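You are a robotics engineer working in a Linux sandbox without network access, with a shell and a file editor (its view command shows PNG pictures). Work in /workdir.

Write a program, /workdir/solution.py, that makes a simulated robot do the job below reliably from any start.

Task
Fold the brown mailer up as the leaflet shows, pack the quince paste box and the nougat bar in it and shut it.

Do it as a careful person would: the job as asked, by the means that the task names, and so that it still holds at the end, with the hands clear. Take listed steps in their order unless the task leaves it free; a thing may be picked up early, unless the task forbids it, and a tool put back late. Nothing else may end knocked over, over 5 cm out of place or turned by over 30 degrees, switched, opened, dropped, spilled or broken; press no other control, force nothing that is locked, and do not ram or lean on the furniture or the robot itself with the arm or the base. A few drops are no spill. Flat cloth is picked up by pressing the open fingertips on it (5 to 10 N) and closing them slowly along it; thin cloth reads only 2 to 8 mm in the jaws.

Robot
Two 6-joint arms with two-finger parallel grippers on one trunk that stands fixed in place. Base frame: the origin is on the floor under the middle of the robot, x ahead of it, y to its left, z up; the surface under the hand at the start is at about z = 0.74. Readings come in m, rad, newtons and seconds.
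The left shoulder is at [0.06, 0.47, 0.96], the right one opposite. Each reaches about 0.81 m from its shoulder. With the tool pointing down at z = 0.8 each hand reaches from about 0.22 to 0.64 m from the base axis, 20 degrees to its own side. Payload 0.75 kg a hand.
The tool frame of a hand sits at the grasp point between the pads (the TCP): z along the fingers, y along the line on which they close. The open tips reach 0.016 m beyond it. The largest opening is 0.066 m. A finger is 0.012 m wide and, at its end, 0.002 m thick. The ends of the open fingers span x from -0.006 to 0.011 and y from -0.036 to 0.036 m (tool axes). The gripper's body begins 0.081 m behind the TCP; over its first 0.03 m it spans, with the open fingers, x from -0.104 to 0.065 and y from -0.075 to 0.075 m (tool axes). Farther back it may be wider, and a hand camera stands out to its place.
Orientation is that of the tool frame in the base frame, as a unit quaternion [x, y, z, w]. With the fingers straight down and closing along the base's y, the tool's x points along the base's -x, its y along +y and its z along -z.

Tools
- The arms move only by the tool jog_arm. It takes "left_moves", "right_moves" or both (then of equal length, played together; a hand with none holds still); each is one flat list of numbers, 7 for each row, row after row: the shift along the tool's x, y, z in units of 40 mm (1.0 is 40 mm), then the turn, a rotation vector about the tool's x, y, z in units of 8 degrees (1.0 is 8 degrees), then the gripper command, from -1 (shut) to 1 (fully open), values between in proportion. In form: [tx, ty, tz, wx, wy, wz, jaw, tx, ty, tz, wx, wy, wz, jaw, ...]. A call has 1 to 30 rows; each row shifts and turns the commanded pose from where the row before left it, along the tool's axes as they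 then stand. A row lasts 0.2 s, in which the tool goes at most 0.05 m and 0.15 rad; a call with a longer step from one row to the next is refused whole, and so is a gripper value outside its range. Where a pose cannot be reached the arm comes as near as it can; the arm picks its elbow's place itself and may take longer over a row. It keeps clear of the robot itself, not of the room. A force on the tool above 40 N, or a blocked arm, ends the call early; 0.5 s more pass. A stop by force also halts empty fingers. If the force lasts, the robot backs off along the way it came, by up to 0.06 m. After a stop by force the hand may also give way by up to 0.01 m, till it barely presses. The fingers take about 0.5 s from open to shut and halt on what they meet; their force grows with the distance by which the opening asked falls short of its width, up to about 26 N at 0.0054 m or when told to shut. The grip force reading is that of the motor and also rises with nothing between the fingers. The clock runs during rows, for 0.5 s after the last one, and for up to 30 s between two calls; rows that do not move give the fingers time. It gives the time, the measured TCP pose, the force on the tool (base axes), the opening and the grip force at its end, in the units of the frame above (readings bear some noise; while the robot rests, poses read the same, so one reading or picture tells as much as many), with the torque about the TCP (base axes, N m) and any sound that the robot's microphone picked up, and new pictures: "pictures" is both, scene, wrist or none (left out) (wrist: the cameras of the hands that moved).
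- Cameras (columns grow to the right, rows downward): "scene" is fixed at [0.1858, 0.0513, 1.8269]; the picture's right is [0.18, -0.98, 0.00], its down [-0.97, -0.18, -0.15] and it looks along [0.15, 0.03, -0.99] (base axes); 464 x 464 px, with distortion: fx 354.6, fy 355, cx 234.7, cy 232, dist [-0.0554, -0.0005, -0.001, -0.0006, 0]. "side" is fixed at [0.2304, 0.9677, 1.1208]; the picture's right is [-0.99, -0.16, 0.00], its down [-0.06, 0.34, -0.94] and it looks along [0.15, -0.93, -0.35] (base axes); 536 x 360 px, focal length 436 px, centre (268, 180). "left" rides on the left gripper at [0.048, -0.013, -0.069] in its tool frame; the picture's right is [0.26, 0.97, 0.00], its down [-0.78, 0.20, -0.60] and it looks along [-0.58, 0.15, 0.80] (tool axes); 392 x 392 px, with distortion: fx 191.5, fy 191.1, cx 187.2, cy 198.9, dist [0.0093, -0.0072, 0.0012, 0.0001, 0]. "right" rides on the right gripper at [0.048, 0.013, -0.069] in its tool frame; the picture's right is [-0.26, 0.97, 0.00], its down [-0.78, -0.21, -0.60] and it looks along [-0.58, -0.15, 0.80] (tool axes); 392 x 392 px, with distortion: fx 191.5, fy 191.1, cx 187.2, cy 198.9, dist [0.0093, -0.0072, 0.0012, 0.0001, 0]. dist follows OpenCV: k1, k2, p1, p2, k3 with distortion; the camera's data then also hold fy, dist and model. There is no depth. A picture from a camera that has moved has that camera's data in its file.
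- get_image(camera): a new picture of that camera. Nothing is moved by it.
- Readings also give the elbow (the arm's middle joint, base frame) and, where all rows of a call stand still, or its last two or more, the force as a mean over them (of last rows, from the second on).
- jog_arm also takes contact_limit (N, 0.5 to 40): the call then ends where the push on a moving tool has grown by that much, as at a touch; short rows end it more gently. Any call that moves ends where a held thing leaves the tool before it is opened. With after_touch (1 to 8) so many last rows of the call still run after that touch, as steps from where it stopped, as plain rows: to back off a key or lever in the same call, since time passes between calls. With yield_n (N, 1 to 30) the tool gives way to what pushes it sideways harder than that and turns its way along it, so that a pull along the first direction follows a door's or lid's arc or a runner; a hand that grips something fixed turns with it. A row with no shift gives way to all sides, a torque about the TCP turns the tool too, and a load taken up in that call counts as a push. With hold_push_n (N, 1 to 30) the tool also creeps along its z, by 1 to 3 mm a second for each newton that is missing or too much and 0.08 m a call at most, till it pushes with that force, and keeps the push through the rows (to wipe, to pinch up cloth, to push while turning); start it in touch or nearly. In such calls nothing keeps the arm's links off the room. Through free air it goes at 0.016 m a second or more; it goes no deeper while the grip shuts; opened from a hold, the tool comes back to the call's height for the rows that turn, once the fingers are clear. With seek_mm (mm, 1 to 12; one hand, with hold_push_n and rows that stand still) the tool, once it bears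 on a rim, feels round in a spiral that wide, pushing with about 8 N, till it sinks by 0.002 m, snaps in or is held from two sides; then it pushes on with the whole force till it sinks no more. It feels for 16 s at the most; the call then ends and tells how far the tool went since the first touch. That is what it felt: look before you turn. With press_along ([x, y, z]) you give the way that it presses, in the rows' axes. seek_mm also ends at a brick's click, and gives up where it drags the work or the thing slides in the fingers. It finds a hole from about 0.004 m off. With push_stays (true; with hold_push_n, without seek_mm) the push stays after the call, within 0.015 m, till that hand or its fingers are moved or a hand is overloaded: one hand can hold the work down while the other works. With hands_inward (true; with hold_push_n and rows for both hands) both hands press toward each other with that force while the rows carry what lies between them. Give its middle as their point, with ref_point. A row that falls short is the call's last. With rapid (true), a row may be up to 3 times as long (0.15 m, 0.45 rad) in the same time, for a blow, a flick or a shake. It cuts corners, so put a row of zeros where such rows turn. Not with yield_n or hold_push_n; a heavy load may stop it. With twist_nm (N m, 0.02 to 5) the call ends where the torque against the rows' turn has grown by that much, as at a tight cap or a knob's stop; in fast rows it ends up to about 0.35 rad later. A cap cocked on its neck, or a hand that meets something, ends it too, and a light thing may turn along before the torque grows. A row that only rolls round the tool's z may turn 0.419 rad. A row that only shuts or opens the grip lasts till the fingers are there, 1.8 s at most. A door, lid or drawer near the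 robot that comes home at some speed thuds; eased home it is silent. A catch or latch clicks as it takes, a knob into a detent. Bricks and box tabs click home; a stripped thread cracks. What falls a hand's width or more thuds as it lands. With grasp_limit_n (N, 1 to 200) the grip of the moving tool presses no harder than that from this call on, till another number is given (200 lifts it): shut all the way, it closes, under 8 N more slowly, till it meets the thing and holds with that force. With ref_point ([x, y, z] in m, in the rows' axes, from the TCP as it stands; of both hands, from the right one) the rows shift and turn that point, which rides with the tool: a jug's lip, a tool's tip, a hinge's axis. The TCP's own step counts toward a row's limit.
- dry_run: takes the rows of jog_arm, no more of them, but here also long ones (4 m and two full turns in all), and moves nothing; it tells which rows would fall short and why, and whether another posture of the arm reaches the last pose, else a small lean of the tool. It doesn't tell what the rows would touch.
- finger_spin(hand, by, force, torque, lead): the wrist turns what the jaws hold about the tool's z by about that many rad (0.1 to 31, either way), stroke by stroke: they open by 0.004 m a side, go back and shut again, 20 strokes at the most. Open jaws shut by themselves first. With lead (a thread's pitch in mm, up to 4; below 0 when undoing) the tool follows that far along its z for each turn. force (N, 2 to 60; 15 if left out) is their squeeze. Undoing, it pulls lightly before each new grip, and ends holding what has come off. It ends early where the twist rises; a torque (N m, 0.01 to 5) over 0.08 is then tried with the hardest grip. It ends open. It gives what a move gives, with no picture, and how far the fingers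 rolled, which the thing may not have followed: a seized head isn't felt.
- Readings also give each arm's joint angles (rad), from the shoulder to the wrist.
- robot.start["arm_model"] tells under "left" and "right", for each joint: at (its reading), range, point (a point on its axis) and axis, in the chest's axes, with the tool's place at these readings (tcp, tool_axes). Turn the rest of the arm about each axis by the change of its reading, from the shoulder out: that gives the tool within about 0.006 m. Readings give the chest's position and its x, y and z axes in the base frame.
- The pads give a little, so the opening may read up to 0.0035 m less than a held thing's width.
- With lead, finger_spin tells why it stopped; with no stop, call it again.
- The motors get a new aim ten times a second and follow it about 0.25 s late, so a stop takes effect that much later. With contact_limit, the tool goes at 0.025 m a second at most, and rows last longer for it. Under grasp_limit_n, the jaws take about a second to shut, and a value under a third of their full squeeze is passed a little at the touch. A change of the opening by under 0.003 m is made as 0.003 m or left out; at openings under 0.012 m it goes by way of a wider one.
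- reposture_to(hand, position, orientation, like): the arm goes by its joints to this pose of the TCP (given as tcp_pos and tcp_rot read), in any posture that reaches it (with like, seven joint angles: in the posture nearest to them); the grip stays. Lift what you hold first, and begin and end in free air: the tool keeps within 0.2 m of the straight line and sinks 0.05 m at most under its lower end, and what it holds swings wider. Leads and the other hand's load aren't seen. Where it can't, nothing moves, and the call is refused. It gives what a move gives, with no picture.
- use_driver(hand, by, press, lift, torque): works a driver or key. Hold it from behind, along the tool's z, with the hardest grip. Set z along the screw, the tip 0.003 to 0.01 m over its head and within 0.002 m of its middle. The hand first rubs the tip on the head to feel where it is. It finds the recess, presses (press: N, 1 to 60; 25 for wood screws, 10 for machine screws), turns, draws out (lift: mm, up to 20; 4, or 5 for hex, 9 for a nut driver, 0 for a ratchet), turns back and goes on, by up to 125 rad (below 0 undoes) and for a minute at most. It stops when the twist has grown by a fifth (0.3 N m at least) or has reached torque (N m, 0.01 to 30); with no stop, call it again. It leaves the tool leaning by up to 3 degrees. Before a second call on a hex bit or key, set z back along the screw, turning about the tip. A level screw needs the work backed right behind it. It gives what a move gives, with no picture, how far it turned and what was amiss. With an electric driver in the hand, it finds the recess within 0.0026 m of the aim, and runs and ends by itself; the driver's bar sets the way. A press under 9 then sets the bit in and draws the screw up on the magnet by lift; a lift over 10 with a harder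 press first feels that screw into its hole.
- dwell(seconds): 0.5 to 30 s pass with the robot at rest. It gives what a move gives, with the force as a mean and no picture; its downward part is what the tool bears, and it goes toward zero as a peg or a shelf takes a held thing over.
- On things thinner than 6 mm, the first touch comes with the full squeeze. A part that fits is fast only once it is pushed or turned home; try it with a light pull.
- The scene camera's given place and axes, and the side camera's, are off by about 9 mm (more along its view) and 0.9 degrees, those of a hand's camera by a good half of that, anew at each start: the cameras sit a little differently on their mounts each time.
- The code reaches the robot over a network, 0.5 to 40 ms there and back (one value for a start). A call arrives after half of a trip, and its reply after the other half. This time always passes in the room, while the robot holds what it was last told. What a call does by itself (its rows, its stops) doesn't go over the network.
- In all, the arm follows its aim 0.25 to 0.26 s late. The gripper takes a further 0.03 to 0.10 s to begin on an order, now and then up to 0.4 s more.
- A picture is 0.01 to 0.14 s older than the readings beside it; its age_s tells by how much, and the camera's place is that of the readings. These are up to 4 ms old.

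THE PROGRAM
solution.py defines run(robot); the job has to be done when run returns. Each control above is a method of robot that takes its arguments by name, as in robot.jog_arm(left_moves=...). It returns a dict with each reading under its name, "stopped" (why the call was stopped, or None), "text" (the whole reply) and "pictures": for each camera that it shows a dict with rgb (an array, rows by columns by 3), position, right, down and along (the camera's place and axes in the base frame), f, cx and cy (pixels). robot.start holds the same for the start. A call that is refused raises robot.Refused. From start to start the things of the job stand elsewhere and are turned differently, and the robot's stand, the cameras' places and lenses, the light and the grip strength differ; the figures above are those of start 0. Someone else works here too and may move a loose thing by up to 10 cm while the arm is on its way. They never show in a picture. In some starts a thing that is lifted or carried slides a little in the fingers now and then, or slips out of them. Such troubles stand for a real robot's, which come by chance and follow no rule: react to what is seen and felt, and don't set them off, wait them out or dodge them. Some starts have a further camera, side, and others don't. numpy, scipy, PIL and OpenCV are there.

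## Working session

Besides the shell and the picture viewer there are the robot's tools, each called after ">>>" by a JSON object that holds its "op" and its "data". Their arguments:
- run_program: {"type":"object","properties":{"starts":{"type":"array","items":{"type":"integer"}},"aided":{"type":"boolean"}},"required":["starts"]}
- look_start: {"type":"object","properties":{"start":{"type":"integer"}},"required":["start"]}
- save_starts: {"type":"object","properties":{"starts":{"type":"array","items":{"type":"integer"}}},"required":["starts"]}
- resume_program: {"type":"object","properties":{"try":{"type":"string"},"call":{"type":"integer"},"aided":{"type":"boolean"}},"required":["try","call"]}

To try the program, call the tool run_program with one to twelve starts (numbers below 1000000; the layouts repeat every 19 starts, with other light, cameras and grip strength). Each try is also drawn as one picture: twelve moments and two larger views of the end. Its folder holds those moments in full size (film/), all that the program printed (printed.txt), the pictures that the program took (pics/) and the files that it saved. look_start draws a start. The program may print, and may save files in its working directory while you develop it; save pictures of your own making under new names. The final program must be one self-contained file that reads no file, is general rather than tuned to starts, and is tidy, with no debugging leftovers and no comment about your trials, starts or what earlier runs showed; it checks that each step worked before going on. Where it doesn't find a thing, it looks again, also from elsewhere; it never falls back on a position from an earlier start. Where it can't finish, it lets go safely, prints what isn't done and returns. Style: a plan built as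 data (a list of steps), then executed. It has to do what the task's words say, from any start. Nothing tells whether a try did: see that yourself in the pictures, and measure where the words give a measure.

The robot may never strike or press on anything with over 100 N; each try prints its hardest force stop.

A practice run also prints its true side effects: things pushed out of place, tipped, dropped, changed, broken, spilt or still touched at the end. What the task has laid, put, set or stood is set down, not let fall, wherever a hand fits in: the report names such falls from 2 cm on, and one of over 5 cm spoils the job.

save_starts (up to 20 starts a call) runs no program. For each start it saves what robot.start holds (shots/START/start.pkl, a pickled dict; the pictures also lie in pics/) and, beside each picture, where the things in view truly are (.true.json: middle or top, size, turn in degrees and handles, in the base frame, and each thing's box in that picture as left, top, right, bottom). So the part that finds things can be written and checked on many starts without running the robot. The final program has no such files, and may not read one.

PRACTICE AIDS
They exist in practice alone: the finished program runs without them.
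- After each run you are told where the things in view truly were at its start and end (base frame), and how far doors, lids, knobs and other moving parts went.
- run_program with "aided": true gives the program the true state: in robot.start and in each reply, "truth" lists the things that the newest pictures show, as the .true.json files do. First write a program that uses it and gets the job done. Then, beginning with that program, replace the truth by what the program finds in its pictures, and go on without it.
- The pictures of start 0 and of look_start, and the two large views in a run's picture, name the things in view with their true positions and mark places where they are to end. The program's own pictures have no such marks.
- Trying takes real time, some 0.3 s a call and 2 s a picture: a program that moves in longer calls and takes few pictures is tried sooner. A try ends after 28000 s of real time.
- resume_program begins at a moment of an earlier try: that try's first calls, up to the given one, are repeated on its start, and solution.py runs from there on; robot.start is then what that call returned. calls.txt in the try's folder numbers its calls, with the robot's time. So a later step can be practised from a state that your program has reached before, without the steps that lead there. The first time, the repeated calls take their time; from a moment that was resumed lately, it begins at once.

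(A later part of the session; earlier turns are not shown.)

>>> {"op": "run_program", "data": {"starts": [36,37,38,39,40,41,42,43,44,45]}}

```text
start 36: the program ran to its end; ended at 1564 s after 596 calls; force stops 0; side effects: none; picture: runs/067_start36/film.png
truly, at the start (base frame, m): brown mailer middle [0.344, 0.117, 0.741], turned -91.0 degrees; quince paste box middle [0.376, -0.259, 0.749], turned -107.0 degrees; brown mailer inside top [0.348, 0.117, 0.743], turned -91.0 degrees; nougat bar middle [0.414, 0.528, 0.749], turned -100.0 degrees; brown mailer left inner wall middle [0.348, 0.311, 0.741], turned to 0.0 degrees (shut 90.0, open 0.0); brown mailer left wall top middle [0.347, 0.277, 0.741], turned to 0.0 degrees (shut 90.0, open 0.0); brown mailer right front ear middle [0.254, 0.004, 0.741], turned to -0.0 degrees (shut 90.0, open 0.0); brown mailer right wall top middle [0.34, -0.043, 0.741], turned to 0.0 degrees (shut 90.0, open 0.0); brown mailer right inner wall middle [0.339, -0.077, 0.741], turned to 0.0 degrees (shut 90.0, open 0.0); brown mailer left back ear middle [0.433, 0.23, 0.741], turned to 0.0 degrees (shut 90.0, open 0.0); brown mailer right outer wall middle [0.341, -0.008, 0.741], turned to -0.0 degrees (shut 90.0, open 0.0); brown mailer left outer wall middle [0.346, 0.242, 0.741], turned to -0.0 degrees (shut 90.0, open 0.0); brown mailer left lid wing middle [0.521, 0.218, 0.741], turned to 0.0 degrees (shut 90.0, open 0.0); brown mailer right back ear middle [0.428, 0.0, 0.741], turned to 0.0 degrees (shut 90.0, open 0.0); brown mailer front wall middle [0.256, 0.119, 0.741], turned to 0.0 degrees (shut 90.0, open 0.0); brown mailer left front ear middle [0.26, 0.234, 0.741], turned to -0.0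 degrees (shut 90.0, open 0.0)
truly, at the end (base frame, m): brown mailer middle [0.354, 0.026, 0.741], turned -92.0 degrees; quince paste box middle [0.38, 0.023, 0.752], turned -92.0 degrees; brown mailer inside top [0.358, 0.026, 0.743], turned -92.0 degrees; nougat bar middle [0.328, 0.031, 0.752], turned 88.0 degrees; brown mailer right wall top middle [0.352, -0.064, 0.804], turned to 94.9 degrees (shut 90.0, open 0.0); brown mailer left wall top middle [0.357, 0.116, 0.804], turned to 91.4 degrees (shut 90.0, open 0.0); brown mailer right back ear middle [0.382, -0.065, 0.771], turned to 89.5 degrees (shut 90.0, open 0.0); brown mailer right outer wall middle [0.351, -0.067, 0.773], turned to 89.6 degrees (shut 90.0, open 0.0); brown mailer left back ear middle [0.388, 0.115, 0.771], turned to 89.5 degrees (shut 90.0, open 0.0); brown mailer left outer wall middle [0.357, 0.12, 0.773], turned to 89.6 degrees (shut 90.0, open 0.0); brown mailer right lid wing middle [0.353, -0.053, 0.779], turned to 96.8 degrees (shut 90.0, open 0.0); brown mailer right inner wall middle [0.352, -0.06, 0.773], turned to 84.8 degrees (shut 90.0, open 0.0); brown mailer left lid wing middle [0.358, 0.105, 0.779], turned to 98.7 degrees (shut 90.0, open 0.0); brown mailer left inner wall middle [0.357, 0.113, 0.773], turned to 87.9 degrees (shut 90.0, open 0.0); brown mailer right front ear middle [0.32, -0.063, 0.772], turned to 89.5 degrees (shut 90.0, open 0.0); brown mailer left front ear middle [0.325, 0.117, 0.772], turned to 89.5 degrees (shut 90.0, open 0.0)
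truly, parts that move: brown mailer left inner wall turns from 90 (shut) to 0 (open) degrees: 0 at the start, 0 to 109.2 on the way, 87.9 at the end; brown mailer left wall top turns from 90 (shut) to 0 (open) degrees: 0 at the start, -0.1 to 99.2 on the way, 91.4 at the end; brown mailer right front ear turns from 90 (shut) to 0 (open) degrees: -0 at the start, -43.7 to 143.4 on the way, 89.5 at the end; brown mailer right wall top turns from 90 (shut) to 0 (open) degrees: 0 at the start, -0.2 to 98.5 on the way, 94.9 at the end; brown mailer right inner wall turns from 90 (shut) to 0 (open) degrees: 0 at the start, -0.1 to 110.5 on the way, 84.8 at the end; brown mailer left back ear turns from 90 (shut) to 0 (open) degrees: 0 at the start, -78.8 to 146.1 on the way, 89.5 at the end; brown mailer right outer wall turns from 90 (shut) to 0 (open) degrees: -0 at the start, -0.1 to 90.4 on the way, 89.6 at the end; brown mailer left outer wall turns from 90 (shut) to 0 (open) degrees: -0 at the start, -0.1 to 90.4 on the way, 89.6 at the end
The mailer is folded, packed and shut.

start 37: the program ran to its end; ended at 1575 s after 608 calls; force stops 0; side effects: none; picture: runs/067_start37/film.png
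truly, at the start (base frame, m): brown mailer middle [0.298, 0.12, 0.741], turned -90.0 degrees; quince paste box middle [0.336, -0.284, 0.749], turned 95.0 degrees; brown mailer inside top [0.302, 0.12, 0.743], turned -90.0 degrees; nougat bar middle [0.362, 0.46, 0.749], turned 2.0 degrees; brown mailer right back ear middle [0.385, 0.005, 0.741], turned to 0.0 degrees (shut 90.0, open 0.0); brown mailer right wall top middle [0.298, -0.04, 0.741], turned to 0.0 degrees (shut 90.0, open 0.0); brown mailer right outer wall middle [0.298, -0.005, 0.741], turned to -0.0 degrees (shut 90.0, open 0.0); brown mailer right inner wall middle [0.298, -0.074, 0.741], turned to 0.0 degrees (shut 90.0, open 0.0); brown mailer left lid wing middle [0.473, 0.225, 0.741], turned to 0.0 degrees (shut 90.0, open 0.0); brown mailer right lid wing middle [0.473, 0.015, 0.741], turned to 0.0 degrees (shut 90.0, open 0.0); brown mailer left back ear middle [0.385, 0.235, 0.741], turned to 0.0 degrees (shut 90.0, open 0.0); brown mailer right front ear middle [0.211, 0.005, 0.741], turned to -0.0 degrees (shut 90.0, open 0.0); brown mailer left inner wall middle [0.298, 0.314, 0.741], turned to 0.0 degrees (shut 90.0, open 0.0); brown mailer back wall middle [0.386, 0.12, 0.741], turned to -0.0 degrees (shut 90.0, open 0.0); brown mailer left wall top middle [0.298, 0.28, 0.741], turned to 0.0 degrees (shut 90.0, open 0.0); brown mailer left outer wall middle [0.298, 0.245, 0.741], turned to -0.0 degrees (shut 90.0, open 0.0)
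truly, at the end (base frame, m): brown mailer middle [0.364, 0.021, 0.742], turned -92.0 degrees; quince paste box middle [0.387, 0.018, 0.752], turned 88.0 degrees; brown mailer inside top [0.368, 0.021, 0.743], turned -92.0 degrees; nougat bar middle [0.336, 0.024, 0.752], turned -92.0 degrees; brown mailer right wall top middle [0.36, -0.069, 0.804], turned to 95.0 degrees (shut 90.0, open 0.0); brown mailer left wall top middle [0.368, 0.111, 0.804], turned to 91.7 degrees (shut 90.0, open 0.0); brown mailer right back ear middle [0.391, -0.07, 0.771], turned to 89.5 degrees (shut 90.0, open 0.0); brown mailer right outer wall middle [0.36, -0.073, 0.773], turned to 89.6 degrees (shut 90.0, open 0.0); brown mailer right lid wing middle [0.362, -0.059, 0.779], turned to 95.3 degrees (shut 90.0, open 0.0); brown mailer left back ear middle [0.399, 0.11, 0.771], turned to 89.5 degrees (shut 90.0, open 0.0); brown mailer left outer wall middle [0.368, 0.114, 0.773], turned to 89.6 degrees (shut 90.0, open 0.0); brown mailer right inner wall middle [0.361, -0.066, 0.773], turned to 85.0 degrees (shut 90.0, open 0.0); brown mailer left lid wing middle [0.369, 0.099, 0.779], turned to 99.4 degrees (shut 90.0, open 0.0); brown mailer left inner wall middle [0.368, 0.107, 0.773], turned to 87.7 degrees (shut 90.0, open 0.0); brown mailer right front ear middle [0.329, -0.068, 0.772], turned to 89.5 degrees (shut 90.0, open 0.0); brown mailer left front ear middle [0.336, 0.112, 0.772], turned to 89.5 degrees (shut 90.0, open 0.0)
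truly, parts that move: brown mailer right back ear turns from 90 (shut) to 0 (open) degrees: 0 at the start, -43.3 to 144.4 on the way, 89.5 at the end; brown mailer right wall top turns from 90 (shut) to 0 (open) degrees: 0 at the start, -0.1 to 98.3 on the way, 95 at the end; brown mailer right outer wall turns from 90 (shut) to 0 (open) degrees: -0 at the start, -0.1 to 90.4 on the way, 89.6 at the end; brown mailer right inner wall turns from 90 (shut) to 0 (open) degrees: 0 at the start, 0 to 110.1 on the way, 85 at the end; brown mailer left lid wing turns from 90 (shut) to 0 (open) degrees: 0 at the start, 0 to 166.1 on the way, 99.4 at the end; brown mailer right lid wing turns from 90 (shut) to 0 (open) degrees: 0 at the start, -0.7 to 160 on the way, 95.3 at the end; brown mailer left back ear turns from 90 (shut) to 0 (open) degrees: 0 at the start, -78.1 to 145.8 on the way, 89.5 at the end; brown mailer right front ear turns from 90 (shut) to 0 (open) degrees: -0 at the start, -48.9 to 143.9 on the way, 89.5 at the end
The mailer is folded, packed and shut.

start 38: the program ran to its end; ended at 1578 s after 604 calls; force stops 0; side effects: none; picture: runs/067_start38/film.png
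truly, at the start (base frame, m): brown mailer middle [0.297, 0.061, 0.741], turned -89.0 degrees; quince paste box middle [0.348, -0.318, 0.749], turned 33.0 degrees; brown mailer inside top [0.301, 0.061, 0.743], turned -89.0 degrees; nougat bar middle [0.305, 0.479, 0.749], turned 19.0 degrees; brown mailer right outer wall middle [0.299, -0.064, 0.741], turned to -0.0 degrees (shut 90.0, open 0.0); brown mailer right wall top middle [0.299, -0.099, 0.741], turned to 0.0 degrees (shut 90.0, open 0.0); brown mailer right front ear middle [0.212, -0.055, 0.741], turned to -0.0 degrees (shut 90.0, open 0.0); brown mailer right back ear middle [0.385, -0.053, 0.741], turned to 0.0 degrees (shut 90.0, open 0.0); brown mailer right inner wall middle [0.3, -0.133, 0.741], turned to 0.0 degrees (shut 90.0, open 0.0); brown mailer left inner wall middle [0.295, 0.255, 0.741], turned to 0.0 degrees (shut 90.0, open 0.0); brown mailer front wall middle [0.21, 0.06, 0.741], turned to 0.0 degrees (shut 90.0, open 0.0); brown mailer back wall middle [0.385, 0.062, 0.741], turned to -0.0 degrees (shut 90.0, open 0.0); brown mailer left wall top middle [0.295, 0.221, 0.741], turned to 0.0 degrees (shut 90.0, open 0.0); brown mailer left back ear middle [0.383, 0.177, 0.741], turned to 0.0 degrees (shut 90.0, open 0.0); brown mailer left lid wing middle [0.471, 0.168, 0.741], turned to 0.0 degrees (shut 90.0, open 0.0); brown mailer left outer wall middle [0.296, 0.186, 0.741], turned to -0.0 degrees (shut 90.0, open 0.0)
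truly, at the end (base frame, m): brown mailer middle [0.366, 0.024, 0.742], turned -92.0 degrees; quince paste box middle [0.391, 0.021, 0.752], turned 87.0 degrees; brown mailer inside top [0.37, 0.023, 0.743], turned -92.0 degrees; nougat bar middle [0.34, 0.025, 0.752], turned -93.0 degrees; brown mailer right wall top middle [0.363, -0.067, 0.804], turned to 94.9 degrees (shut 90.0, open 0.0); brown mailer left wall top middle [0.369, 0.114, 0.804], turned to 91.5 degrees (shut 90.0, open 0.0); brown mailer right back ear middle [0.394, -0.068, 0.771], turned to 89.5 degrees (shut 90.0, open 0.0); brown mailer right outer wall middle [0.363, -0.07, 0.773], turned to 89.6 degrees (shut 90.0, open 0.0); brown mailer left back ear middle [0.4, 0.113, 0.771], turned to 89.5 degrees (shut 90.0, open 0.0); brown mailer left outer wall middle [0.369, 0.117, 0.773], turned to 89.6 degrees (shut 90.0, open 0.0); brown mailer right lid wing middle [0.365, -0.056, 0.779], turned to 97.0 degrees (shut 90.0, open 0.0); brown mailer right inner wall middle [0.363, -0.063, 0.773], turned to 84.9 degrees (shut 90.0, open 0.0); brown mailer left lid wing middle [0.37, 0.102, 0.779], turned to 99.0 degrees (shut 90.0, open 0.0); brown mailer left inner wall middle [0.369, 0.11, 0.773], turned to 87.8 degrees (shut 90.0, open 0.0); brown mailer right front ear middle [0.331, -0.065, 0.772], turned to 89.5 degrees (shut 90.0, open 0.0); brown mailer left front ear middle [0.338, 0.115, 0.772], turned to 89.5 degrees (shut 90.0, open 0.0)
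truly, parts that move: brown mailer right outer wall turns from 90 (shut) to 0 (open) degrees: -0 at the start, -0.1 to 90.4 on the way, 89.6 at the end; brown mailer right wall top turns from 90 (shut) to 0 (open) degrees: 0 at the start, -0.2 to 98.7 on the way, 94.9 at the end; brown mailer right front ear turns from 90 (shut) to 0 (open) degrees: -0 at the start, -52.8 to 146 on the way, 89.5 at the end; brown mailer right back ear turns from 90 (shut) to 0 (open) degrees: 0 at the start, -44.4 to 145.3 on the way, 89.5 at the end; brown mailer right inner wall turns from 90 (shut) to 0 (open) degrees: 0 at the start, 0 to 107 on the way, 84.9 at the end; brown mailer left inner wall turns from 90 (shut) to 0 (open) degrees: 0 at the start, 0 to 110.1 on the way, 87.8 at the end; brown mailer front wall turns from 90 (shut) to 0 (open) degrees: 0 at the start, 0 to 153.3 on the way, 89.3 at the end; brown mailer back wall turns from 90 (shut) to 0 (open) degrees: -0 at the start, -0.1 to 162.8 on the way, 90.9 at the end
The mailer is folded, packed and shut.

start 39: the program ran to its end; ended at 1536 s after 590 calls; force stops 0; side effects: none; picture: runs/067_start39/film.png
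truly, at the start (base frame, m): brown mailer middle [0.346, 0.109, 0.741], turned -89.0 degrees; quince paste box middle [0.408, -0.261, 0.749], turned 19.0 degrees; brown mailer inside top [0.35, 0.109, 0.743], turned -89.0 degrees; nougat bar middle [0.426, 0.564, 0.749], turned -78.0 degrees; brown mailer right outer wall middle [0.347, -0.016, 0.741], turned to -0.0 degrees (shut 90.0, open 0.0); brown mailer right wall top middle [0.348, -0.051, 0.741], turned to 0.0 degrees (shut 90.0, open 0.0); brown mailer right inner wall middle [0.348, -0.085, 0.741], turned to 0.0 degrees (shut 90.0, open 0.0); brown mailer right back ear middle [0.434, -0.005, 0.741], turned to 0.0 degrees (shut 90.0, open 0.0); brown mailer right front ear middle [0.261, -0.007, 0.741], turned to -0.0 degrees (shut 90.0, open 0.0); brown mailer back wall middle [0.434, 0.11, 0.741], turned to -0.0 degrees (shut 90.0, open 0.0); brown mailer front wall middle [0.258, 0.108, 0.741], turned to 0.0 degrees (shut 90.0, open 0.0); brown mailer right lid wing middle [0.522, 0.006, 0.741], turned to 0.0 degrees (shut 90.0, open 0.0); brown mailer lid middle [0.52, 0.111, 0.741], turned to -0.0 degrees (shut 90.0, open 0.0); brown mailer left outer wall middle [0.344, 0.234, 0.741], turned to -0.0 degrees (shut 90.0, open 0.0); brown mailer left back ear middle [0.431, 0.225, 0.741], turned to 0.0 degrees (shut 90.0, open 0.0); brown mailer left front ear middle [0.258, 0.223, 0.741], turned to -0.0 degrees (shut 90.0, open 0.0)
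truly, at the end (base frame, m): brown mailer middle [0.36, 0.027, 0.742], turned -91.0 degrees; quince paste box middle [0.386, 0.026, 0.752], turned 89.0 degrees; brown mailer inside top [0.364, 0.027, 0.743], turned -91.0 degrees; nougat bar middle [0.333, 0.029, 0.752], turned 89.0 degrees; brown mailer right wall top middle [0.358, -0.063, 0.804], turned to 94.9 degrees (shut 90.0, open 0.0); brown mailer left wall top middle [0.363, 0.117, 0.805], turned to 90.2 degrees (shut 90.0, open 0.0); brown mailer right back ear middle [0.389, -0.064, 0.771], turned to 89.5 degrees (shut 90.0, open 0.0); brown mailer right outer wall middle [0.358, -0.066, 0.773], turned to 89.6 degrees (shut 90.0, open 0.0); brown mailer left back ear middle [0.394, 0.116, 0.771], turned to 89.5 degrees (shut 90.0, open 0.0); brown mailer left outer wall middle [0.363, 0.121, 0.773], turned to 89.6 degrees (shut 90.0, open 0.0); brown mailer right lid wing middle [0.36, -0.052, 0.779], turned to 96.2 degrees (shut 90.0, open 0.0); brown mailer right inner wall middle [0.358, -0.059, 0.773], turned to 84.7 degrees (shut 90.0, open 0.0); brown mailer left lid wing middle [0.364, 0.105, 0.779], turned to 99.5 degrees (shut 90.0, open 0.0); brown mailer left inner wall middle [0.363, 0.113, 0.774], turned to 89.2 degrees (shut 90.0, open 0.0); brown mailer right front ear middle [0.326, -0.062, 0.772], turned to 89.5 degrees (shut 90.0, open 0.0); brown mailer left front ear middle [0.331, 0.118, 0.772], turned to 89.5 degrees (shut 90.0, open 0.0)
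truly, parts that move: brown mailer right outer wall turns from 90 (shut) to 0 (open) degrees: -0 at the start, -0.1 to 90.4 on the way, 89.6 at the end; brown mailer right wall top turns from 90 (shut) to 0 (open) degrees: 0 at the start, -0.2 to 99.1 on the way, 94.9 at the end; brown mailer right inner wall turns from 90 (shut) to 0 (open) degrees: 0 at the start, -0.1 to 109.8 on the way, 84.7 at the end; brown mailer right back ear turns from 90 (shut) to 0 (open) degrees: 0 at the start, -44.4 to 144.7 on the way, 89.5 at the end; brown mailer right front ear turns from 90 (shut) to 0 (open) degrees: -0 at the start, -50 to 143.3 on the way, 89.5 at the end; brown mailer back wall turns from 90 (shut) to 0 (open) degrees: -0 at the start, -0.1 to 162.9 on the way, 90.9 at the end; brown mailer front wall turns from 90 (shut) to 0 (open) degrees: 0 at the start, 0 to 152.5 on the way, 89.3 at the end; brown mailer right lid wing turns from 90 (shut) to 0 (open) degrees: 0 at the start, -0.7 to 161.6 on the way, 96.2 at the end
The mailer is folded, packed and shut.

start 40: the program ran to its end; ended at 1514 s after 574 calls; force stops 0; side effects: none; picture: runs/067_start40/film.png
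truly, at the start (base frame, m): brown mailer middle [0.348, -0.03, 0.741], turned -90.0 degrees; quince paste box middle [0.394, -0.431, 0.749], turned -124.0 degrees; brown mailer inside top [0.352, -0.03, 0.743], turned -90.0 degrees; nougat bar middle [0.403, 0.301, 0.749], turned 1.0 degrees; brown mailer right inner wall middle [0.348, -0.224, 0.741], turned to 0.0 degrees (shut 90.0, open 0.0); brown mailer right wall top middle [0.348, -0.19, 0.741], turned to 0.0 degrees (shut 90.0, open 0.0); brown mailer right back ear middle [0.435, -0.145, 0.741], turned to 0.0 degrees (shut 90.0, open 0.0); brown mailer right outer wall middle [0.348, -0.155, 0.741], turned to -0.0 degrees (shut 90.0, open 0.0); brown mailer right lid wing middle [0.523, -0.135, 0.741], turned to 0.0 degrees (shut 90.0, open 0.0); brown mailer right front ear middle [0.261, -0.145, 0.741], turned to -0.0 degrees (shut 90.0, open 0.0); brown mailer left front ear middle [0.261, 0.085, 0.741], turned to -0.0 degrees (shut 90.0, open 0.0); brown mailer left outer wall middle [0.348, 0.095, 0.741], turned to -0.0 degrees (shut 90.0, open 0.0); brown mailer left wall top middle [0.348, 0.13, 0.741], turned to 0.0 degrees (shut 90.0, open 0.0); brown mailer left inner wall middle [0.348, 0.164, 0.741], turned to 0.0 degrees (shut 90.0, open 0.0); brown mailer front wall middle [0.26, -0.03, 0.741], turned to 0.0 degrees (shut 90.0, open 0.0); brown mailer back wall middle [0.436, -0.03, 0.741], turned to -0.0 degrees (shut 90.0, open 0.0)
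truly, at the end (base frame, m): brown mailer middle [0.369, 0.023, 0.741], turned -96.0 degrees; quince paste box middle [0.391, 0.018, 0.752], turned -96.0 degrees; brown mailer inside top [0.373, 0.023, 0.743], turned -96.0 degrees; nougat bar middle [0.341, 0.026, 0.752], turned -96.0 degrees; brown mailer right wall top middle [0.36, -0.067, 0.804], turned to 91.7 degrees (shut 90.0, open 0.0); brown mailer left wall top middle [0.377, 0.113, 0.804], turned to 91.0 degrees (shut 90.0, open 0.0); brown mailer left back ear middle [0.408, 0.11, 0.771], turned to 89.5 degrees (shut 90.0, open 0.0); brown mailer right back ear middle [0.391, -0.07, 0.771], turned to 89.5 degrees (shut 90.0, open 0.0); brown mailer left outer wall middle [0.378, 0.116, 0.773], turned to 89.6 degrees (shut 90.0, open 0.0); brown mailer right outer wall middle [0.36, -0.07, 0.773], turned to 89.6 degrees (shut 90.0, open 0.0); brown mailer right lid wing middle [0.362, -0.056, 0.779], turned to 95.7 degrees (shut 90.0, open 0.0); brown mailer left lid wing middle [0.378, 0.102, 0.779], turned to 95.7 degrees (shut 90.0, open 0.0); brown mailer left inner wall middle [0.377, 0.109, 0.773], turned to 88.4 degrees (shut 90.0, open 0.0); brown mailer right inner wall middle [0.36, -0.063, 0.773], turned to 87.7 degrees (shut 90.0, open 0.0); brown mailer right front ear middle [0.328, -0.064, 0.772], turned to 89.5 degrees (shut 90.0, open 0.0); brown mailer left front ear middle [0.346, 0.116, 0.772], turned to 89.5 degrees (shut 90.0, open 0.0)
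truly, parts that move: brown mailer right inner wall turns from 90 (shut) to 0 (open) degrees: 0 at the start, 0 to 105.5 on the way, 87.7 at the end; brown mailer right wall top turns from 90 (shut) to 0 (open) degrees: 0 at the start, -0.5 to 99.3 on the way, 91.7 at the end; brown mailer right back ear turns from 90 (shut) to 0 (open) degrees: 0 at the start, -78.8 to 143.3 on the way, 89.5 at the end; brown mailer right outer wall turns from 90 (shut) to 0 (open) degrees: -0 at the start, -0.1 to 90.4 on the way, 89.6 at the end; brown mailer right lid wing turns from 90 (shut) to 0 (open) degrees: 0 at the start, -0.9 to 162.6 on the way, 95.7 at the end; brown mailer right front ear turns from 90 (shut) to 0 (open) degrees: -0 at the start, -46.8 to 142.2 on the way, 89.5 at the end; brown mailer left front ear turns from 90 (shut) to 0 (open) degrees: -0 at the start, -46.8 to 144.1 on the way, 89.5 at the end; brown mailer left outer wall turns from 90 (shut) to 0 (open) degrees: -0 at the start, -0.1 to 90.4 on the way, 89.6 at the end
The mailer is folded, packed and shut.

start 41: the program ran to its end; ended at 1543 s after 590 calls; force stops 0; side effects: none; picture: runs/067_start41/film.png
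truly, at the start (base frame, m): brown mailer middle [0.292, 0.019, 0.741], turned -89.0 degrees; quince paste box middle [0.309, -0.386, 0.749], turned 25.0 degrees; brown mailer inside top [0.296, 0.019, 0.743], turned -89.0 degrees; nougat bar middle [0.342, 0.415, 0.749], turned 145.0 degrees; brown mailer right outer wall middle [0.293, -0.106, 0.741], turned to -0.0 degrees (shut 90.0, open 0.0); brown mailer right back ear middle [0.38, -0.095, 0.741], turned to 0.0 degrees (shut 90.0, open 0.0); brown mailer right wall top middle [0.293, -0.141, 0.741], turned to 0.0 degrees (shut 90.0, open 0.0); brown mailer right inner wall middle [0.294, -0.175, 0.741], turned to 0.0 degrees (shut 90.0, open 0.0); brown mailer right front ear middle [0.206, -0.097, 0.741], turned to -0.0 degrees (shut 90.0, open 0.0); brown mailer right lid wing middle [0.468, -0.084, 0.741], turned to 0.0 degrees (shut 90.0, open 0.0); brown mailer back wall middle [0.38, 0.02, 0.741], turned to -0.0 degrees (shut 90.0, open 0.0); brown mailer front wall middle [0.204, 0.018, 0.741], turned to 0.0 degrees (shut 90.0, open 0.0); brown mailer lid middle [0.466, 0.021, 0.741], turned to -0.0 degrees (shut 90.0, open 0.0); brown mailer left inner wall middle [0.29, 0.213, 0.741], turned to 0.0 degrees (shut 90.0, open 0.0); brown mailer left wall top middle [0.29, 0.179, 0.741], turned to 0.0 degrees (shut 90.0, open 0.0); brown mailer left back ear middle [0.377, 0.135, 0.741], turned to 0.0 degrees (shut 90.0, open 0.0)
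truly, at the end (base frame, m): brown mailer middle [0.359, 0.029, 0.741], turned -91.0 degrees; quince paste box middle [0.385, 0.027, 0.752], turned 88.0 degrees; brown mailer inside top [0.363, 0.028, 0.743], turned -91.0 degrees; nougat bar middle [0.332, 0.027, 0.752], turned 89.0 degrees; brown mailer right wall top middle [0.357, -0.062, 0.804], turned to 94.9 degrees (shut 90.0, open 0.0); brown mailer left wall top middle [0.361, 0.119, 0.805], turned to 90.4 degrees (shut 90.0, open 0.0); brown mailer right back ear middle [0.388, -0.062, 0.771], turned to 89.5 degrees (shut 90.0, open 0.0); brown mailer right outer wall middle [0.357, -0.065, 0.773], turned to 89.6 degrees (shut 90.0, open 0.0); brown mailer left back ear middle [0.392, 0.118, 0.771], turned to 89.5 degrees (shut 90.0, open 0.0); brown mailer left outer wall middle [0.361, 0.122, 0.773], turned to 89.6 degrees (shut 90.0, open 0.0); brown mailer right lid wing middle [0.358, -0.052, 0.779], turned to 94.7 degrees (shut 90.0, open 0.0); brown mailer right inner wall middle [0.357, -0.058, 0.773], turned to 85.5 degrees (shut 90.0, open 0.0); brown mailer left lid wing middle [0.362, 0.107, 0.779], turned to 97.7 degrees (shut 90.0, open 0.0); brown mailer left inner wall middle [0.361, 0.115, 0.773], turned to 88.9 degrees (shut 90.0, open 0.0); brown mailer right front ear middle [0.325, -0.061, 0.772], turned to 89.5 degrees (shut 90.0, open 0.0); brown mailer left front ear middle [0.33, 0.119, 0.772], turned to 89.5 degrees (shut 90.0, open 0.0)
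truly, parts that move: brown mailer right outer wall turns from 90 (shut) to 0 (open) degrees: -0 at the start, -0.1 to 90.4 on the way, 89.6 at the end; brown mailer right back ear turns from 90 (shut) to 0 (open) degrees: 0 at the start, -44.4 to 146.7 on the way, 89.5 at the end; brown mailer right wall top turns from 90 (shut) to 0 (open) degrees: 0 at the start, -0.5 to 98.9 on the way, 94.9 at the end; brown mailer right inner wall turns from 90 (shut) to 0 (open) degrees: 0 at the start, 0 to 109.9 on the way, 85.5 at the end; brown mailer right front ear turns from 90 (shut) to 0 (open) degrees: -0 at the start, -53.8 to 145.8 on the way, 89.5 at the end; brown mailer right lid wing turns from 90 (shut) to 0 (open) degrees: 0 at the start, -1.2 to 162.6 on the way, 94.7 at the end; brown mailer back wall turns from 90 (shut) to 0 (open) degrees: -0 at the start, -0.1 to 162.9 on the way, 90.9 at the end; brown mailer front wall turns from 90 (shut) to 0 (open) degrees: 0 at the start, 0 to 153.6 on the way, 89.4 at the end
The mailer is folded, packed and shut.

start 42: the program ran to its end; ended at 1507 s after 585 calls; force stops 0; side effects: none; picture: runs/067_start42/film.png
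truly, at the start (base frame, m): brown mailer middle [0.348, 0.12, 0.741], turned -90.0 degrees; quince paste box middle [0.422, -0.29, 0.749], turned -168.0 degrees; brown mailer inside top [0.352, 0.12, 0.743], turned -90.0 degrees; nougat bar middle [0.378, 0.492, 0.749], turned -165.0 degrees; brown mailer right front ear middle [0.261, 0.005, 0.741], turned to -0.0 degrees (shut 90.0, open 0.0); brown mailer right wall top middle [0.348, -0.04, 0.741], turned to 0.0 degrees (shut 90.0, open 0.0); brown mailer right inner wall middle [0.348, -0.074, 0.741], turned to 0.0 degrees (shut 90.0, open 0.0); brown mailer right outer wall middle [0.348, -0.005, 0.741], turned to -0.0 degrees (shut 90.0, open 0.0); brown mailer right back ear middle [0.435, 0.005, 0.741], turned to 0.0 degrees (shut 90.0, open 0.0); brown mailer front wall middle [0.26, 0.12, 0.741], turned to 0.0 degrees (shut 90.0, open 0.0); brown mailer back wall middle [0.436, 0.12, 0.741], turned to -0.0 degrees (shut 90.0, open 0.0); brown mailer left wall top middle [0.348, 0.28, 0.741], turned to 0.0 degrees (shut 90.0, open 0.0); brown mailer left outer wall middle [0.348, 0.245, 0.741], turned to -0.0 degrees (shut 90.0, open 0.0); brown mailer left inner wall middle [0.348, 0.314, 0.741], turned to 0.0 degrees (shut 90.0, open 0.0); brown mailer right lid wing middle [0.523, 0.015, 0.741], turned to 0.0 degrees (shut 90.0, open 0.0); brown mailer left back ear middle [0.435, 0.235, 0.741], turned to 0.0 degrees (shut 90.0, open 0.0)
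truly, at the end (base frame, m): brown mailer middle [0.361, 0.03, 0.742], turned -90.0 degrees; quince paste box middle [0.385, 0.03, 0.752], turned -89.0 degrees; brown mailer inside top [0.365, 0.03, 0.743], turned -90.0 degrees; nougat bar middle [0.334, 0.03, 0.752], turned 90.0 degrees; brown mailer right wall top middle [0.361, -0.06, 0.804], turned to 94.9 degrees (shut 90.0, open 0.0); brown mailer left wall top middle [0.36, 0.12, 0.804], turned to 91.0 degrees (shut 90.0, open 0.0); brown mailer right back ear middle [0.392, -0.06, 0.771], turned to 89.5 degrees (shut 90.0, open 0.0); brown mailer left back ear middle [0.391, 0.12, 0.771], turned to 89.5 degrees (shut 90.0, open 0.0); brown mailer left outer wall middle [0.36, 0.123, 0.773], turned to 89.6 degrees (shut 90.0, open 0.0); brown mailer right outer wall middle [0.361, -0.064, 0.773], turned to 89.6 degrees (shut 90.0, open 0.0); brown mailer right lid wing middle [0.362, -0.049, 0.779], turned to 98.2 degrees (shut 90.0, open 0.0); brown mailer left lid wing middle [0.361, 0.109, 0.779], turned to 97.4 degrees (shut 90.0, open 0.0); brown mailer left inner wall middle [0.36, 0.116, 0.773], turned to 88.3 degrees (shut 90.0, open 0.0); brown mailer right inner wall middle [0.361, -0.057, 0.773], turned to 85.0 degrees (shut 90.0, open 0.0); brown mailer left front ear middle [0.328, 0.12, 0.772], turned to 89.5 degrees (shut 90.0, open 0.0); brown mailer right front ear middle [0.33, -0.061, 0.772], turned to 89.5 degrees (shut 90.0, open 0.0)
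truly, parts that move: brown mailer right front ear turns from 90 (shut) to 0 (open) degrees: -0 at the start, -42 to 146.2 on the way, 89.5 at the end; brown mailer right wall top turns from 90 (shut) to 0 (open) degrees: 0 at the start, -0.2 to 99.2 on the way, 94.9 at the end; brown mailer right inner wall turns from 90 (shut) to 0 (open) degrees: 0 at the start, 0 to 109.2 on the way, 85 at the end; brown mailer right outer wall turns from 90 (shut) to 0 (open) degrees: -0 at the start, -0.1 to 90.4 on the way, 89.6 at the end; brown mailer right back ear turns from 90 (shut) to 0 (open) degrees: 0 at the start, -44.3 to 143.9 on the way, 89.5 at the end; brown mailer front wall turns from 90 (shut) to 0 (open) degrees: 0 at the start, 0 to 150.3 on the way, 89.4 at the end; brown mailer back wall turns from 90 (shut) to 0 (open) degrees: -0 at the start, -0.1 to 162.8 on the way, 91 at the end; brown mailer left wall top turns from 90 (shut) to 0 (open) degrees: 0 at the start, -0.2 to 99.3 on the way, 91 at the end
The mailer is folded, packed and shut.

start 43: the program ran to its end; ended at 1589 s after 604 calls; force stops 1, the hardest at 44 N; side effects: none; picture: runs/067_start43/film.png
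truly, at the start (base frame, m): brown mailer middle [0.341, -0.081, 0.741], turned -93.0 degrees; quince paste box middle [0.377, -0.447, 0.749], turned -84.0 degrees; brown mailer inside top [0.345, -0.082, 0.743], turned -93.0 degrees; nougat bar middle [0.393, 0.33, 0.749], turned -85.0 degrees; brown mailer left front ear middle [0.26, 0.038, 0.741], turned to -0.0 degrees (shut 90.0, open 0.0); brown mailer left outer wall middle [0.347, 0.044, 0.741], turned to -0.0 degrees (shut 90.0, open 0.0); brown mailer left wall top middle [0.348, 0.078, 0.741], turned to 0.0 degrees (shut 90.0, open 0.0); brown mailer left inner wall middle [0.35, 0.113, 0.741], turned to 0.0 degrees (shut 90.0, open 0.0); brown mailer right wall top middle [0.333, -0.241, 0.741], turned to 0.0 degrees (shut 90.0, open 0.0); brown mailer right outer wall middle [0.335, -0.206, 0.741], turned to -0.0 degrees (shut 90.0, open 0.0); brown mailer right inner wall middle [0.331, -0.275, 0.741], turned to 0.0 degrees (shut 90.0, open 0.0); brown mailer right back ear middle [0.422, -0.2, 0.741], turned to 0.0 degrees (shut 90.0, open 0.0); brown mailer front wall middle [0.253, -0.077, 0.741], turned to 0.0 degrees (shut 90.0, open 0.0); brown mailer right front ear middle [0.248, -0.192, 0.741], turned to -0.0 degrees (shut 90.0, open 0.0); brown mailer left back ear middle [0.433, 0.029, 0.741], turned to 0.0 degrees (shut 90.0, open 0.0); brown mailer right lid wing middle [0.51, -0.195, 0.741], turned to 0.0 degrees (shut 90.0, open 0.0)
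truly, at the end (base frame, m): brown mailer middle [0.37, 0.026, 0.741], turned -95.0 degrees; quince paste box middle [0.399, 0.021, 0.752], turned -94.0 degrees; brown mailer inside top [0.374, 0.026, 0.743], turned -95.0 degrees; nougat bar middle [0.343, 0.032, 0.752], turned -94.0 degrees; brown mailer right wall top middle [0.362, -0.064, 0.804], turned to 92.4 degrees (shut 90.0, open 0.0); brown mailer left wall top middle [0.377, 0.116, 0.804], turned to 90.8 degrees (shut 90.0, open 0.0); brown mailer right back ear middle [0.393, -0.066, 0.771], turned to 89.5 degrees (shut 90.0, open 0.0); brown mailer right outer wall middle [0.362, -0.067, 0.773], turned to 89.6 degrees (shut 90.0, open 0.0); brown mailer left back ear middle [0.408, 0.113, 0.771], turned to 89.5 degrees (shut 90.0, open 0.0); brown mailer left outer wall middle [0.378, 0.119, 0.773], turned to 89.6 degrees (shut 90.0, open 0.0); brown mailer right lid wing middle [0.364, -0.053, 0.779], turned to 96.0 degrees (shut 90.0, open 0.0); brown mailer right inner wall middle [0.362, -0.06, 0.773], turned to 86.9 degrees (shut 90.0, open 0.0); brown mailer left lid wing middle [0.378, 0.104, 0.779], turned to 98.7 degrees (shut 90.0, open 0.0); brown mailer left inner wall middle [0.377, 0.112, 0.773], turned to 88.6 degrees (shut 90.0, open 0.0); brown mailer right front ear middle [0.33, -0.061, 0.772], turned to 89.5 degrees (shut 90.0, open 0.0); brown mailer left front ear middle [0.346, 0.119, 0.772], turned to 89.5 degrees (shut 90.0, open 0.0)
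truly, parts that move: brown mailer left front ear turns from 90 (shut) to 0 (open) degrees: -0 at the start, -42 to 145.3 on the way, 89.5 at the end; brown mailer left outer wall turns from 90 (shut) to 0 (open) degrees: -0 at the start, -0.1 to 90.5 on the way, 89.6 at the end; brown mailer left wall top turns from 90 (shut) to 0 (open) degrees: 0 at the start, -0.2 to 99.4 on the way, 90.8 at the end; brown mailer left inner wall turns from 90 (shut) to 0 (open) degrees: 0 at the start, -0.1 to 109.1 on the way, 88.6 at the end; brown mailer right wall top turns from 90 (shut) to 0 (open) degrees: 0 at the start, 0 to 99.3 on the way, 92.4 at the end; brown mailer right outer wall turns from 90 (shut) to 0 (open) degrees: -0 at the start, -0.1 to 90.4 on the way, 89.6 at the end; brown mailer right inner wall turns from 90 (shut) to 0 (open) degrees: 0 at the start, 0 to 110.3 on the way, 86.9 at the end; brown mailer right back ear turns from 90 (shut) to 0 (open) degrees: 0 at the start, -78.8 to 142.1 on the way, 89.5 at the end
set the walls upright: stopped in row 5 (left hand): the force on the tool passed its limit at 44 N (the readings are from after the stop); the commanded pose is now the measured one
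The mailer is folded, packed and shut.

start 44: the program ran to its end; ended at 1485 s after 568 calls; force stops 0; side effects: none; picture: runs/067_start44/film.png
truly, at the start (base frame, m): brown mailer middle [0.348, -0.03, 0.741], turned -90.0 degrees; quince paste box middle [0.405, -0.404, 0.749], turned -90.0 degrees; brown mailer inside top [0.352, -0.03, 0.743], turned -90.0 degrees; nougat bar middle [0.367, 0.348, 0.749], turned -102.0 degrees; brown mailer left front ear middle [0.261, 0.085, 0.741], turned to -0.0 degrees (shut 90.0, open 0.0); brown mailer right wall top middle [0.348, -0.19, 0.741], turned to 0.0 degrees (shut 90.0, open 0.0); brown mailer right outer wall middle [0.348, -0.155, 0.741], turned to -0.0 degrees (shut 90.0, open 0.0); brown mailer right front ear middle [0.261, -0.145, 0.741], turned to -0.0 degrees (shut 90.0, open 0.0); brown mailer right inner wall middle [0.348, -0.224, 0.741], turned to 0.0 degrees (shut 90.0, open 0.0); brown mailer left outer wall middle [0.348, 0.095, 0.741], turned to -0.0 degrees (shut 90.0, open 0.0); brown mailer left wall top middle [0.348, 0.13, 0.741], turned to 0.0 degrees (shut 90.0, open 0.0); brown mailer left inner wall middle [0.348, 0.164, 0.741], turned to 0.0 degrees (shut 90.0, open 0.0); brown mailer front wall middle [0.26, -0.03, 0.741], turned to 0.0 degrees (shut 90.0, open 0.0); brown mailer right back ear middle [0.435, -0.145, 0.741], turned to 0.0 degrees (shut 90.0, open 0.0); brown mailer left back ear middle [0.435, 0.085, 0.741], turned to 0.0 degrees (shut 90.0, open 0.0); brown mailer back wall middle [0.436, -0.03, 0.741], turned to -0.0 degrees (shut 90.0, open 0.0)
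truly, at the end (base frame, m): brown mailer middle [0.365, 0.027, 0.741], turned -95.0 degrees; quince paste box middle [0.391, 0.023, 0.752], turned -96.0 degrees; brown mailer inside top [0.369, 0.027, 0.743], turned -95.0 degrees; nougat bar middle [0.339, 0.034, 0.752], turned -95.0 degrees; brown mailer right wall top middle [0.357, -0.063, 0.804], turned to 94.9 degrees (shut 90.0, open 0.0); brown mailer left wall top middle [0.373, 0.117, 0.804], turned to 90.7 degrees (shut 90.0, open 0.0); brown mailer right back ear middle [0.388, -0.065, 0.771], turned to 89.5 degrees (shut 90.0, open 0.0); brown mailer right outer wall middle [0.357, -0.066, 0.773], turned to 89.6 degrees (shut 90.0, open 0.0); brown mailer left back ear middle [0.404, 0.114, 0.771], turned to 89.5 degrees (shut 90.0, open 0.0); brown mailer left outer wall middle [0.373, 0.12, 0.773], turned to 89.6 degrees (shut 90.0, open 0.0); brown mailer right lid wing middle [0.359, -0.053, 0.779], turned to 94.5 degrees (shut 90.0, open 0.0); brown mailer right inner wall middle [0.357, -0.059, 0.773], turned to 84.8 degrees (shut 90.0, open 0.0); brown mailer left lid wing middle [0.373, 0.107, 0.779], turned to 95.2 degrees (shut 90.0, open 0.0); brown mailer left inner wall middle [0.372, 0.113, 0.773], turned to 88.7 degrees (shut 90.0, open 0.0); brown mailer right front ear middle [0.325, -0.06, 0.772], turned to 89.5 degrees (shut 90.0, open 0.0); brown mailer left front ear middle [0.341, 0.12, 0.772], turned to 89.5 degrees (shut 90.0, open 0.0)
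truly, parts that move: brown mailer left front ear turns from 90 (shut) to 0 (open) degrees: -0 at the start, -44.3 to 144.1 on the way, 89.5 at the end; brown mailer right wall top turns from 90 (shut) to 0 (open) degrees: 0 at the start, -0.6 to 99.5 on the way, 94.9 at the end; brown mailer right outer wall turns from 90 (shut) to 0 (open) degrees: -0 at the start, -0.1 to 90.4 on the way, 89.6 at the end; brown mailer right front ear turns from 90 (shut) to 0 (open) degrees: -0 at the start, -44.3 to 141.9 on the way, 89.5 at the end; brown mailer right inner wall turns from 90 (shut) to 0 (open) degrees: 0 at the start, 0 to 109.9 on the way, 84.8 at the end; brown mailer left outer wall turns from 90 (shut) to 0 (open) degrees: -0 at the start, -0.1 to 90.4 on the way, 89.6 at the end; brown mailer left wall top turns from 90 (shut) to 0 (open) degrees: 0 at the start, -0.4 to 99.2 on the way, 90.7 at the end; brown mailer left inner wall turns from 90 (shut) to 0 (open) degrees: 0 at the start, -0.1 to 109.4 on the way, 88.7 at the end
The mailer is folded, packed and shut.

start 45: the program ran to its end; ended at 1530 s after 584 calls; force stops 0; side effects: none; picture: runs/067_start45/film.png
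truly, at the start (base frame, m): brown mailer middle [0.348, 0.02, 0.741], turned -90.0 degrees; quince paste box middle [0.379, -0.353, 0.749], turned -91.0 degrees; brown mailer inside top [0.352, 0.02, 0.743], turned -90.0 degrees; nougat bar middle [0.384, 0.422, 0.749], turned 41.0 degrees; brown mailer right inner wall middle [0.348, -0.174, 0.741], turned to 0.0 degrees (shut 90.0, open 0.0); brown mailer right wall top middle [0.348, -0.14, 0.741], turned to 0.0 degrees (shut 90.0, open 0.0); brown mailer right outer wall middle [0.348, -0.105, 0.741], turned to -0.0 degrees (shut 90.0, open 0.0); brown mailer right back ear middle [0.435, -0.095, 0.741], turned to 0.0 degrees (shut 90.0, open 0.0); brown mailer left inner wall middle [0.348, 0.214, 0.741], turned to 0.0 degrees (shut 90.0, open 0.0); brown mailer left wall top middle [0.348, 0.18, 0.741], turned to 0.0 degrees (shut 90.0, open 0.0); brown mailer right front ear middle [0.261, -0.095, 0.741], turned to -0.0 degrees (shut 90.0, open 0.0); brown mailer left back ear middle [0.435, 0.135, 0.741], turned to 0.0 degrees (shut 90.0, open 0.0); brown mailer left outer wall middle [0.348, 0.145, 0.741], turned to -0.0 degrees (shut 90.0, open 0.0); brown mailer right lid wing middle [0.523, -0.085, 0.741], turned to 0.0 degrees (shut 90.0, open 0.0); brown mailer left lid wing middle [0.523, 0.125, 0.741], turned to 0.0 degrees (shut 90.0, open 0.0); brown mailer back wall middle [0.436, 0.02, 0.741], turned to -0.0 degrees (shut 90.0, open 0.0)
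truly, at the end (base frame, m): brown mailer middle [0.363, 0.026, 0.742], turned -91.0 degrees; quince paste box middle [0.389, 0.02, 0.752], turned -92.0 degrees; brown mailer inside top [0.367, 0.025, 0.743], turned -91.0 degrees; nougat bar middle [0.337, 0.025, 0.752], turned -92.0 degrees; brown mailer right wall top middle [0.361, -0.065, 0.804], turned to 94.9 degrees (shut 90.0, open 0.0); brown mailer left wall top middle [0.366, 0.116, 0.804], turned to 93.4 degrees (shut 90.0, open 0.0); brown mailer right back ear middle [0.392, -0.065, 0.771], turned to 89.5 degrees (shut 90.0, open 0.0); brown mailer right outer wall middle [0.361, -0.068, 0.773], turned to 89.6 degrees (shut 90.0, open 0.0); brown mailer left back ear middle [0.397, 0.115, 0.771], turned to 89.5 degrees (shut 90.0, open 0.0); brown mailer right lid wing middle [0.363, -0.055, 0.779], turned to 93.6 degrees (shut 90.0, open 0.0); brown mailer left outer wall middle [0.366, 0.119, 0.773], turned to 89.6 degrees (shut 90.0, open 0.0); brown mailer right inner wall middle [0.361, -0.061, 0.773], turned to 84.6 degrees (shut 90.0, open 0.0); brown mailer left lid wing middle [0.367, 0.105, 0.779], turned to 95.6 degrees (shut 90.0, open 0.0); brown mailer left inner wall middle [0.365, 0.112, 0.773], turned to 85.9 degrees (shut 90.0, open 0.0); brown mailer right front ear middle [0.329, -0.064, 0.772], turned to 89.5 degrees (shut 90.0, open 0.0); brown mailer left front ear middle [0.334, 0.116, 0.772], turned to 89.5 degrees (shut 90.0, open 0.0)
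truly, parts that move: brown mailer right inner wall turns from 90 (shut) to 0 (open) degrees: 0 at the start, -0.1 to 110.6 on the way, 84.6 at the end; brown mailer right wall top turns from 90 (shut) to 0 (open) degrees: 0 at the start, -0.2 to 99.6 on the way, 94.9 at the end; brown mailer right outer wall turns from 90 (shut) to 0 (open) degrees: -0 at the start, -0 to 90.4 on the way, 89.6 at the end; brown mailer right back ear turns from 90 (shut) to 0 (open) degrees: 0 at the start, -44.4 to 141.7 on the way, 89.5 at the end; brown mailer left inner wall turns from 90 (shut) to 0 (open) degrees: 0 at the start, 0 to 109.7 on the way, 85.9 at the end; brown mailer left wall top turns from 90 (shut) to 0 (open) degrees: 0 at the start, -0.1 to 99.2 on the way, 93.4 at the end; brown mailer right front ear turns from 90 (shut) to 0 (open) degrees: -0 at the start, -41.3 to 142.2 on the way, 89.5 at the end; brown mailer left back ear turns from 90 (shut) to 0 (open) degrees: 0 at the start, -78.8 to 148.5 on the way, 89.5 at the end
The mailer is folded, packed and shut.
```

```bash
cd /workdir; cmp solution.py good_067.py && echo same; ls runs | tail -15; ls runs/067_start36; ls runs/067_start36/film
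```

```text
same
065_start32
065_start33
065_start34
065_start35
066_start33
067_start36
067_start37
067_start38
067_start39
067_start40
067_start41
067_start42
067_start43
067_start44
067_start45
calls.txt
film
film.png
pics
printed.txt
solution.py
00_0s.png
01_58s.png
02_169s.png
03_245s.png
04_364s.png
05_611s.png
06_721s.png
07_933s.png
08_1052s.png
09_1245s.png
10_1497s.png
11_1564s.png
```

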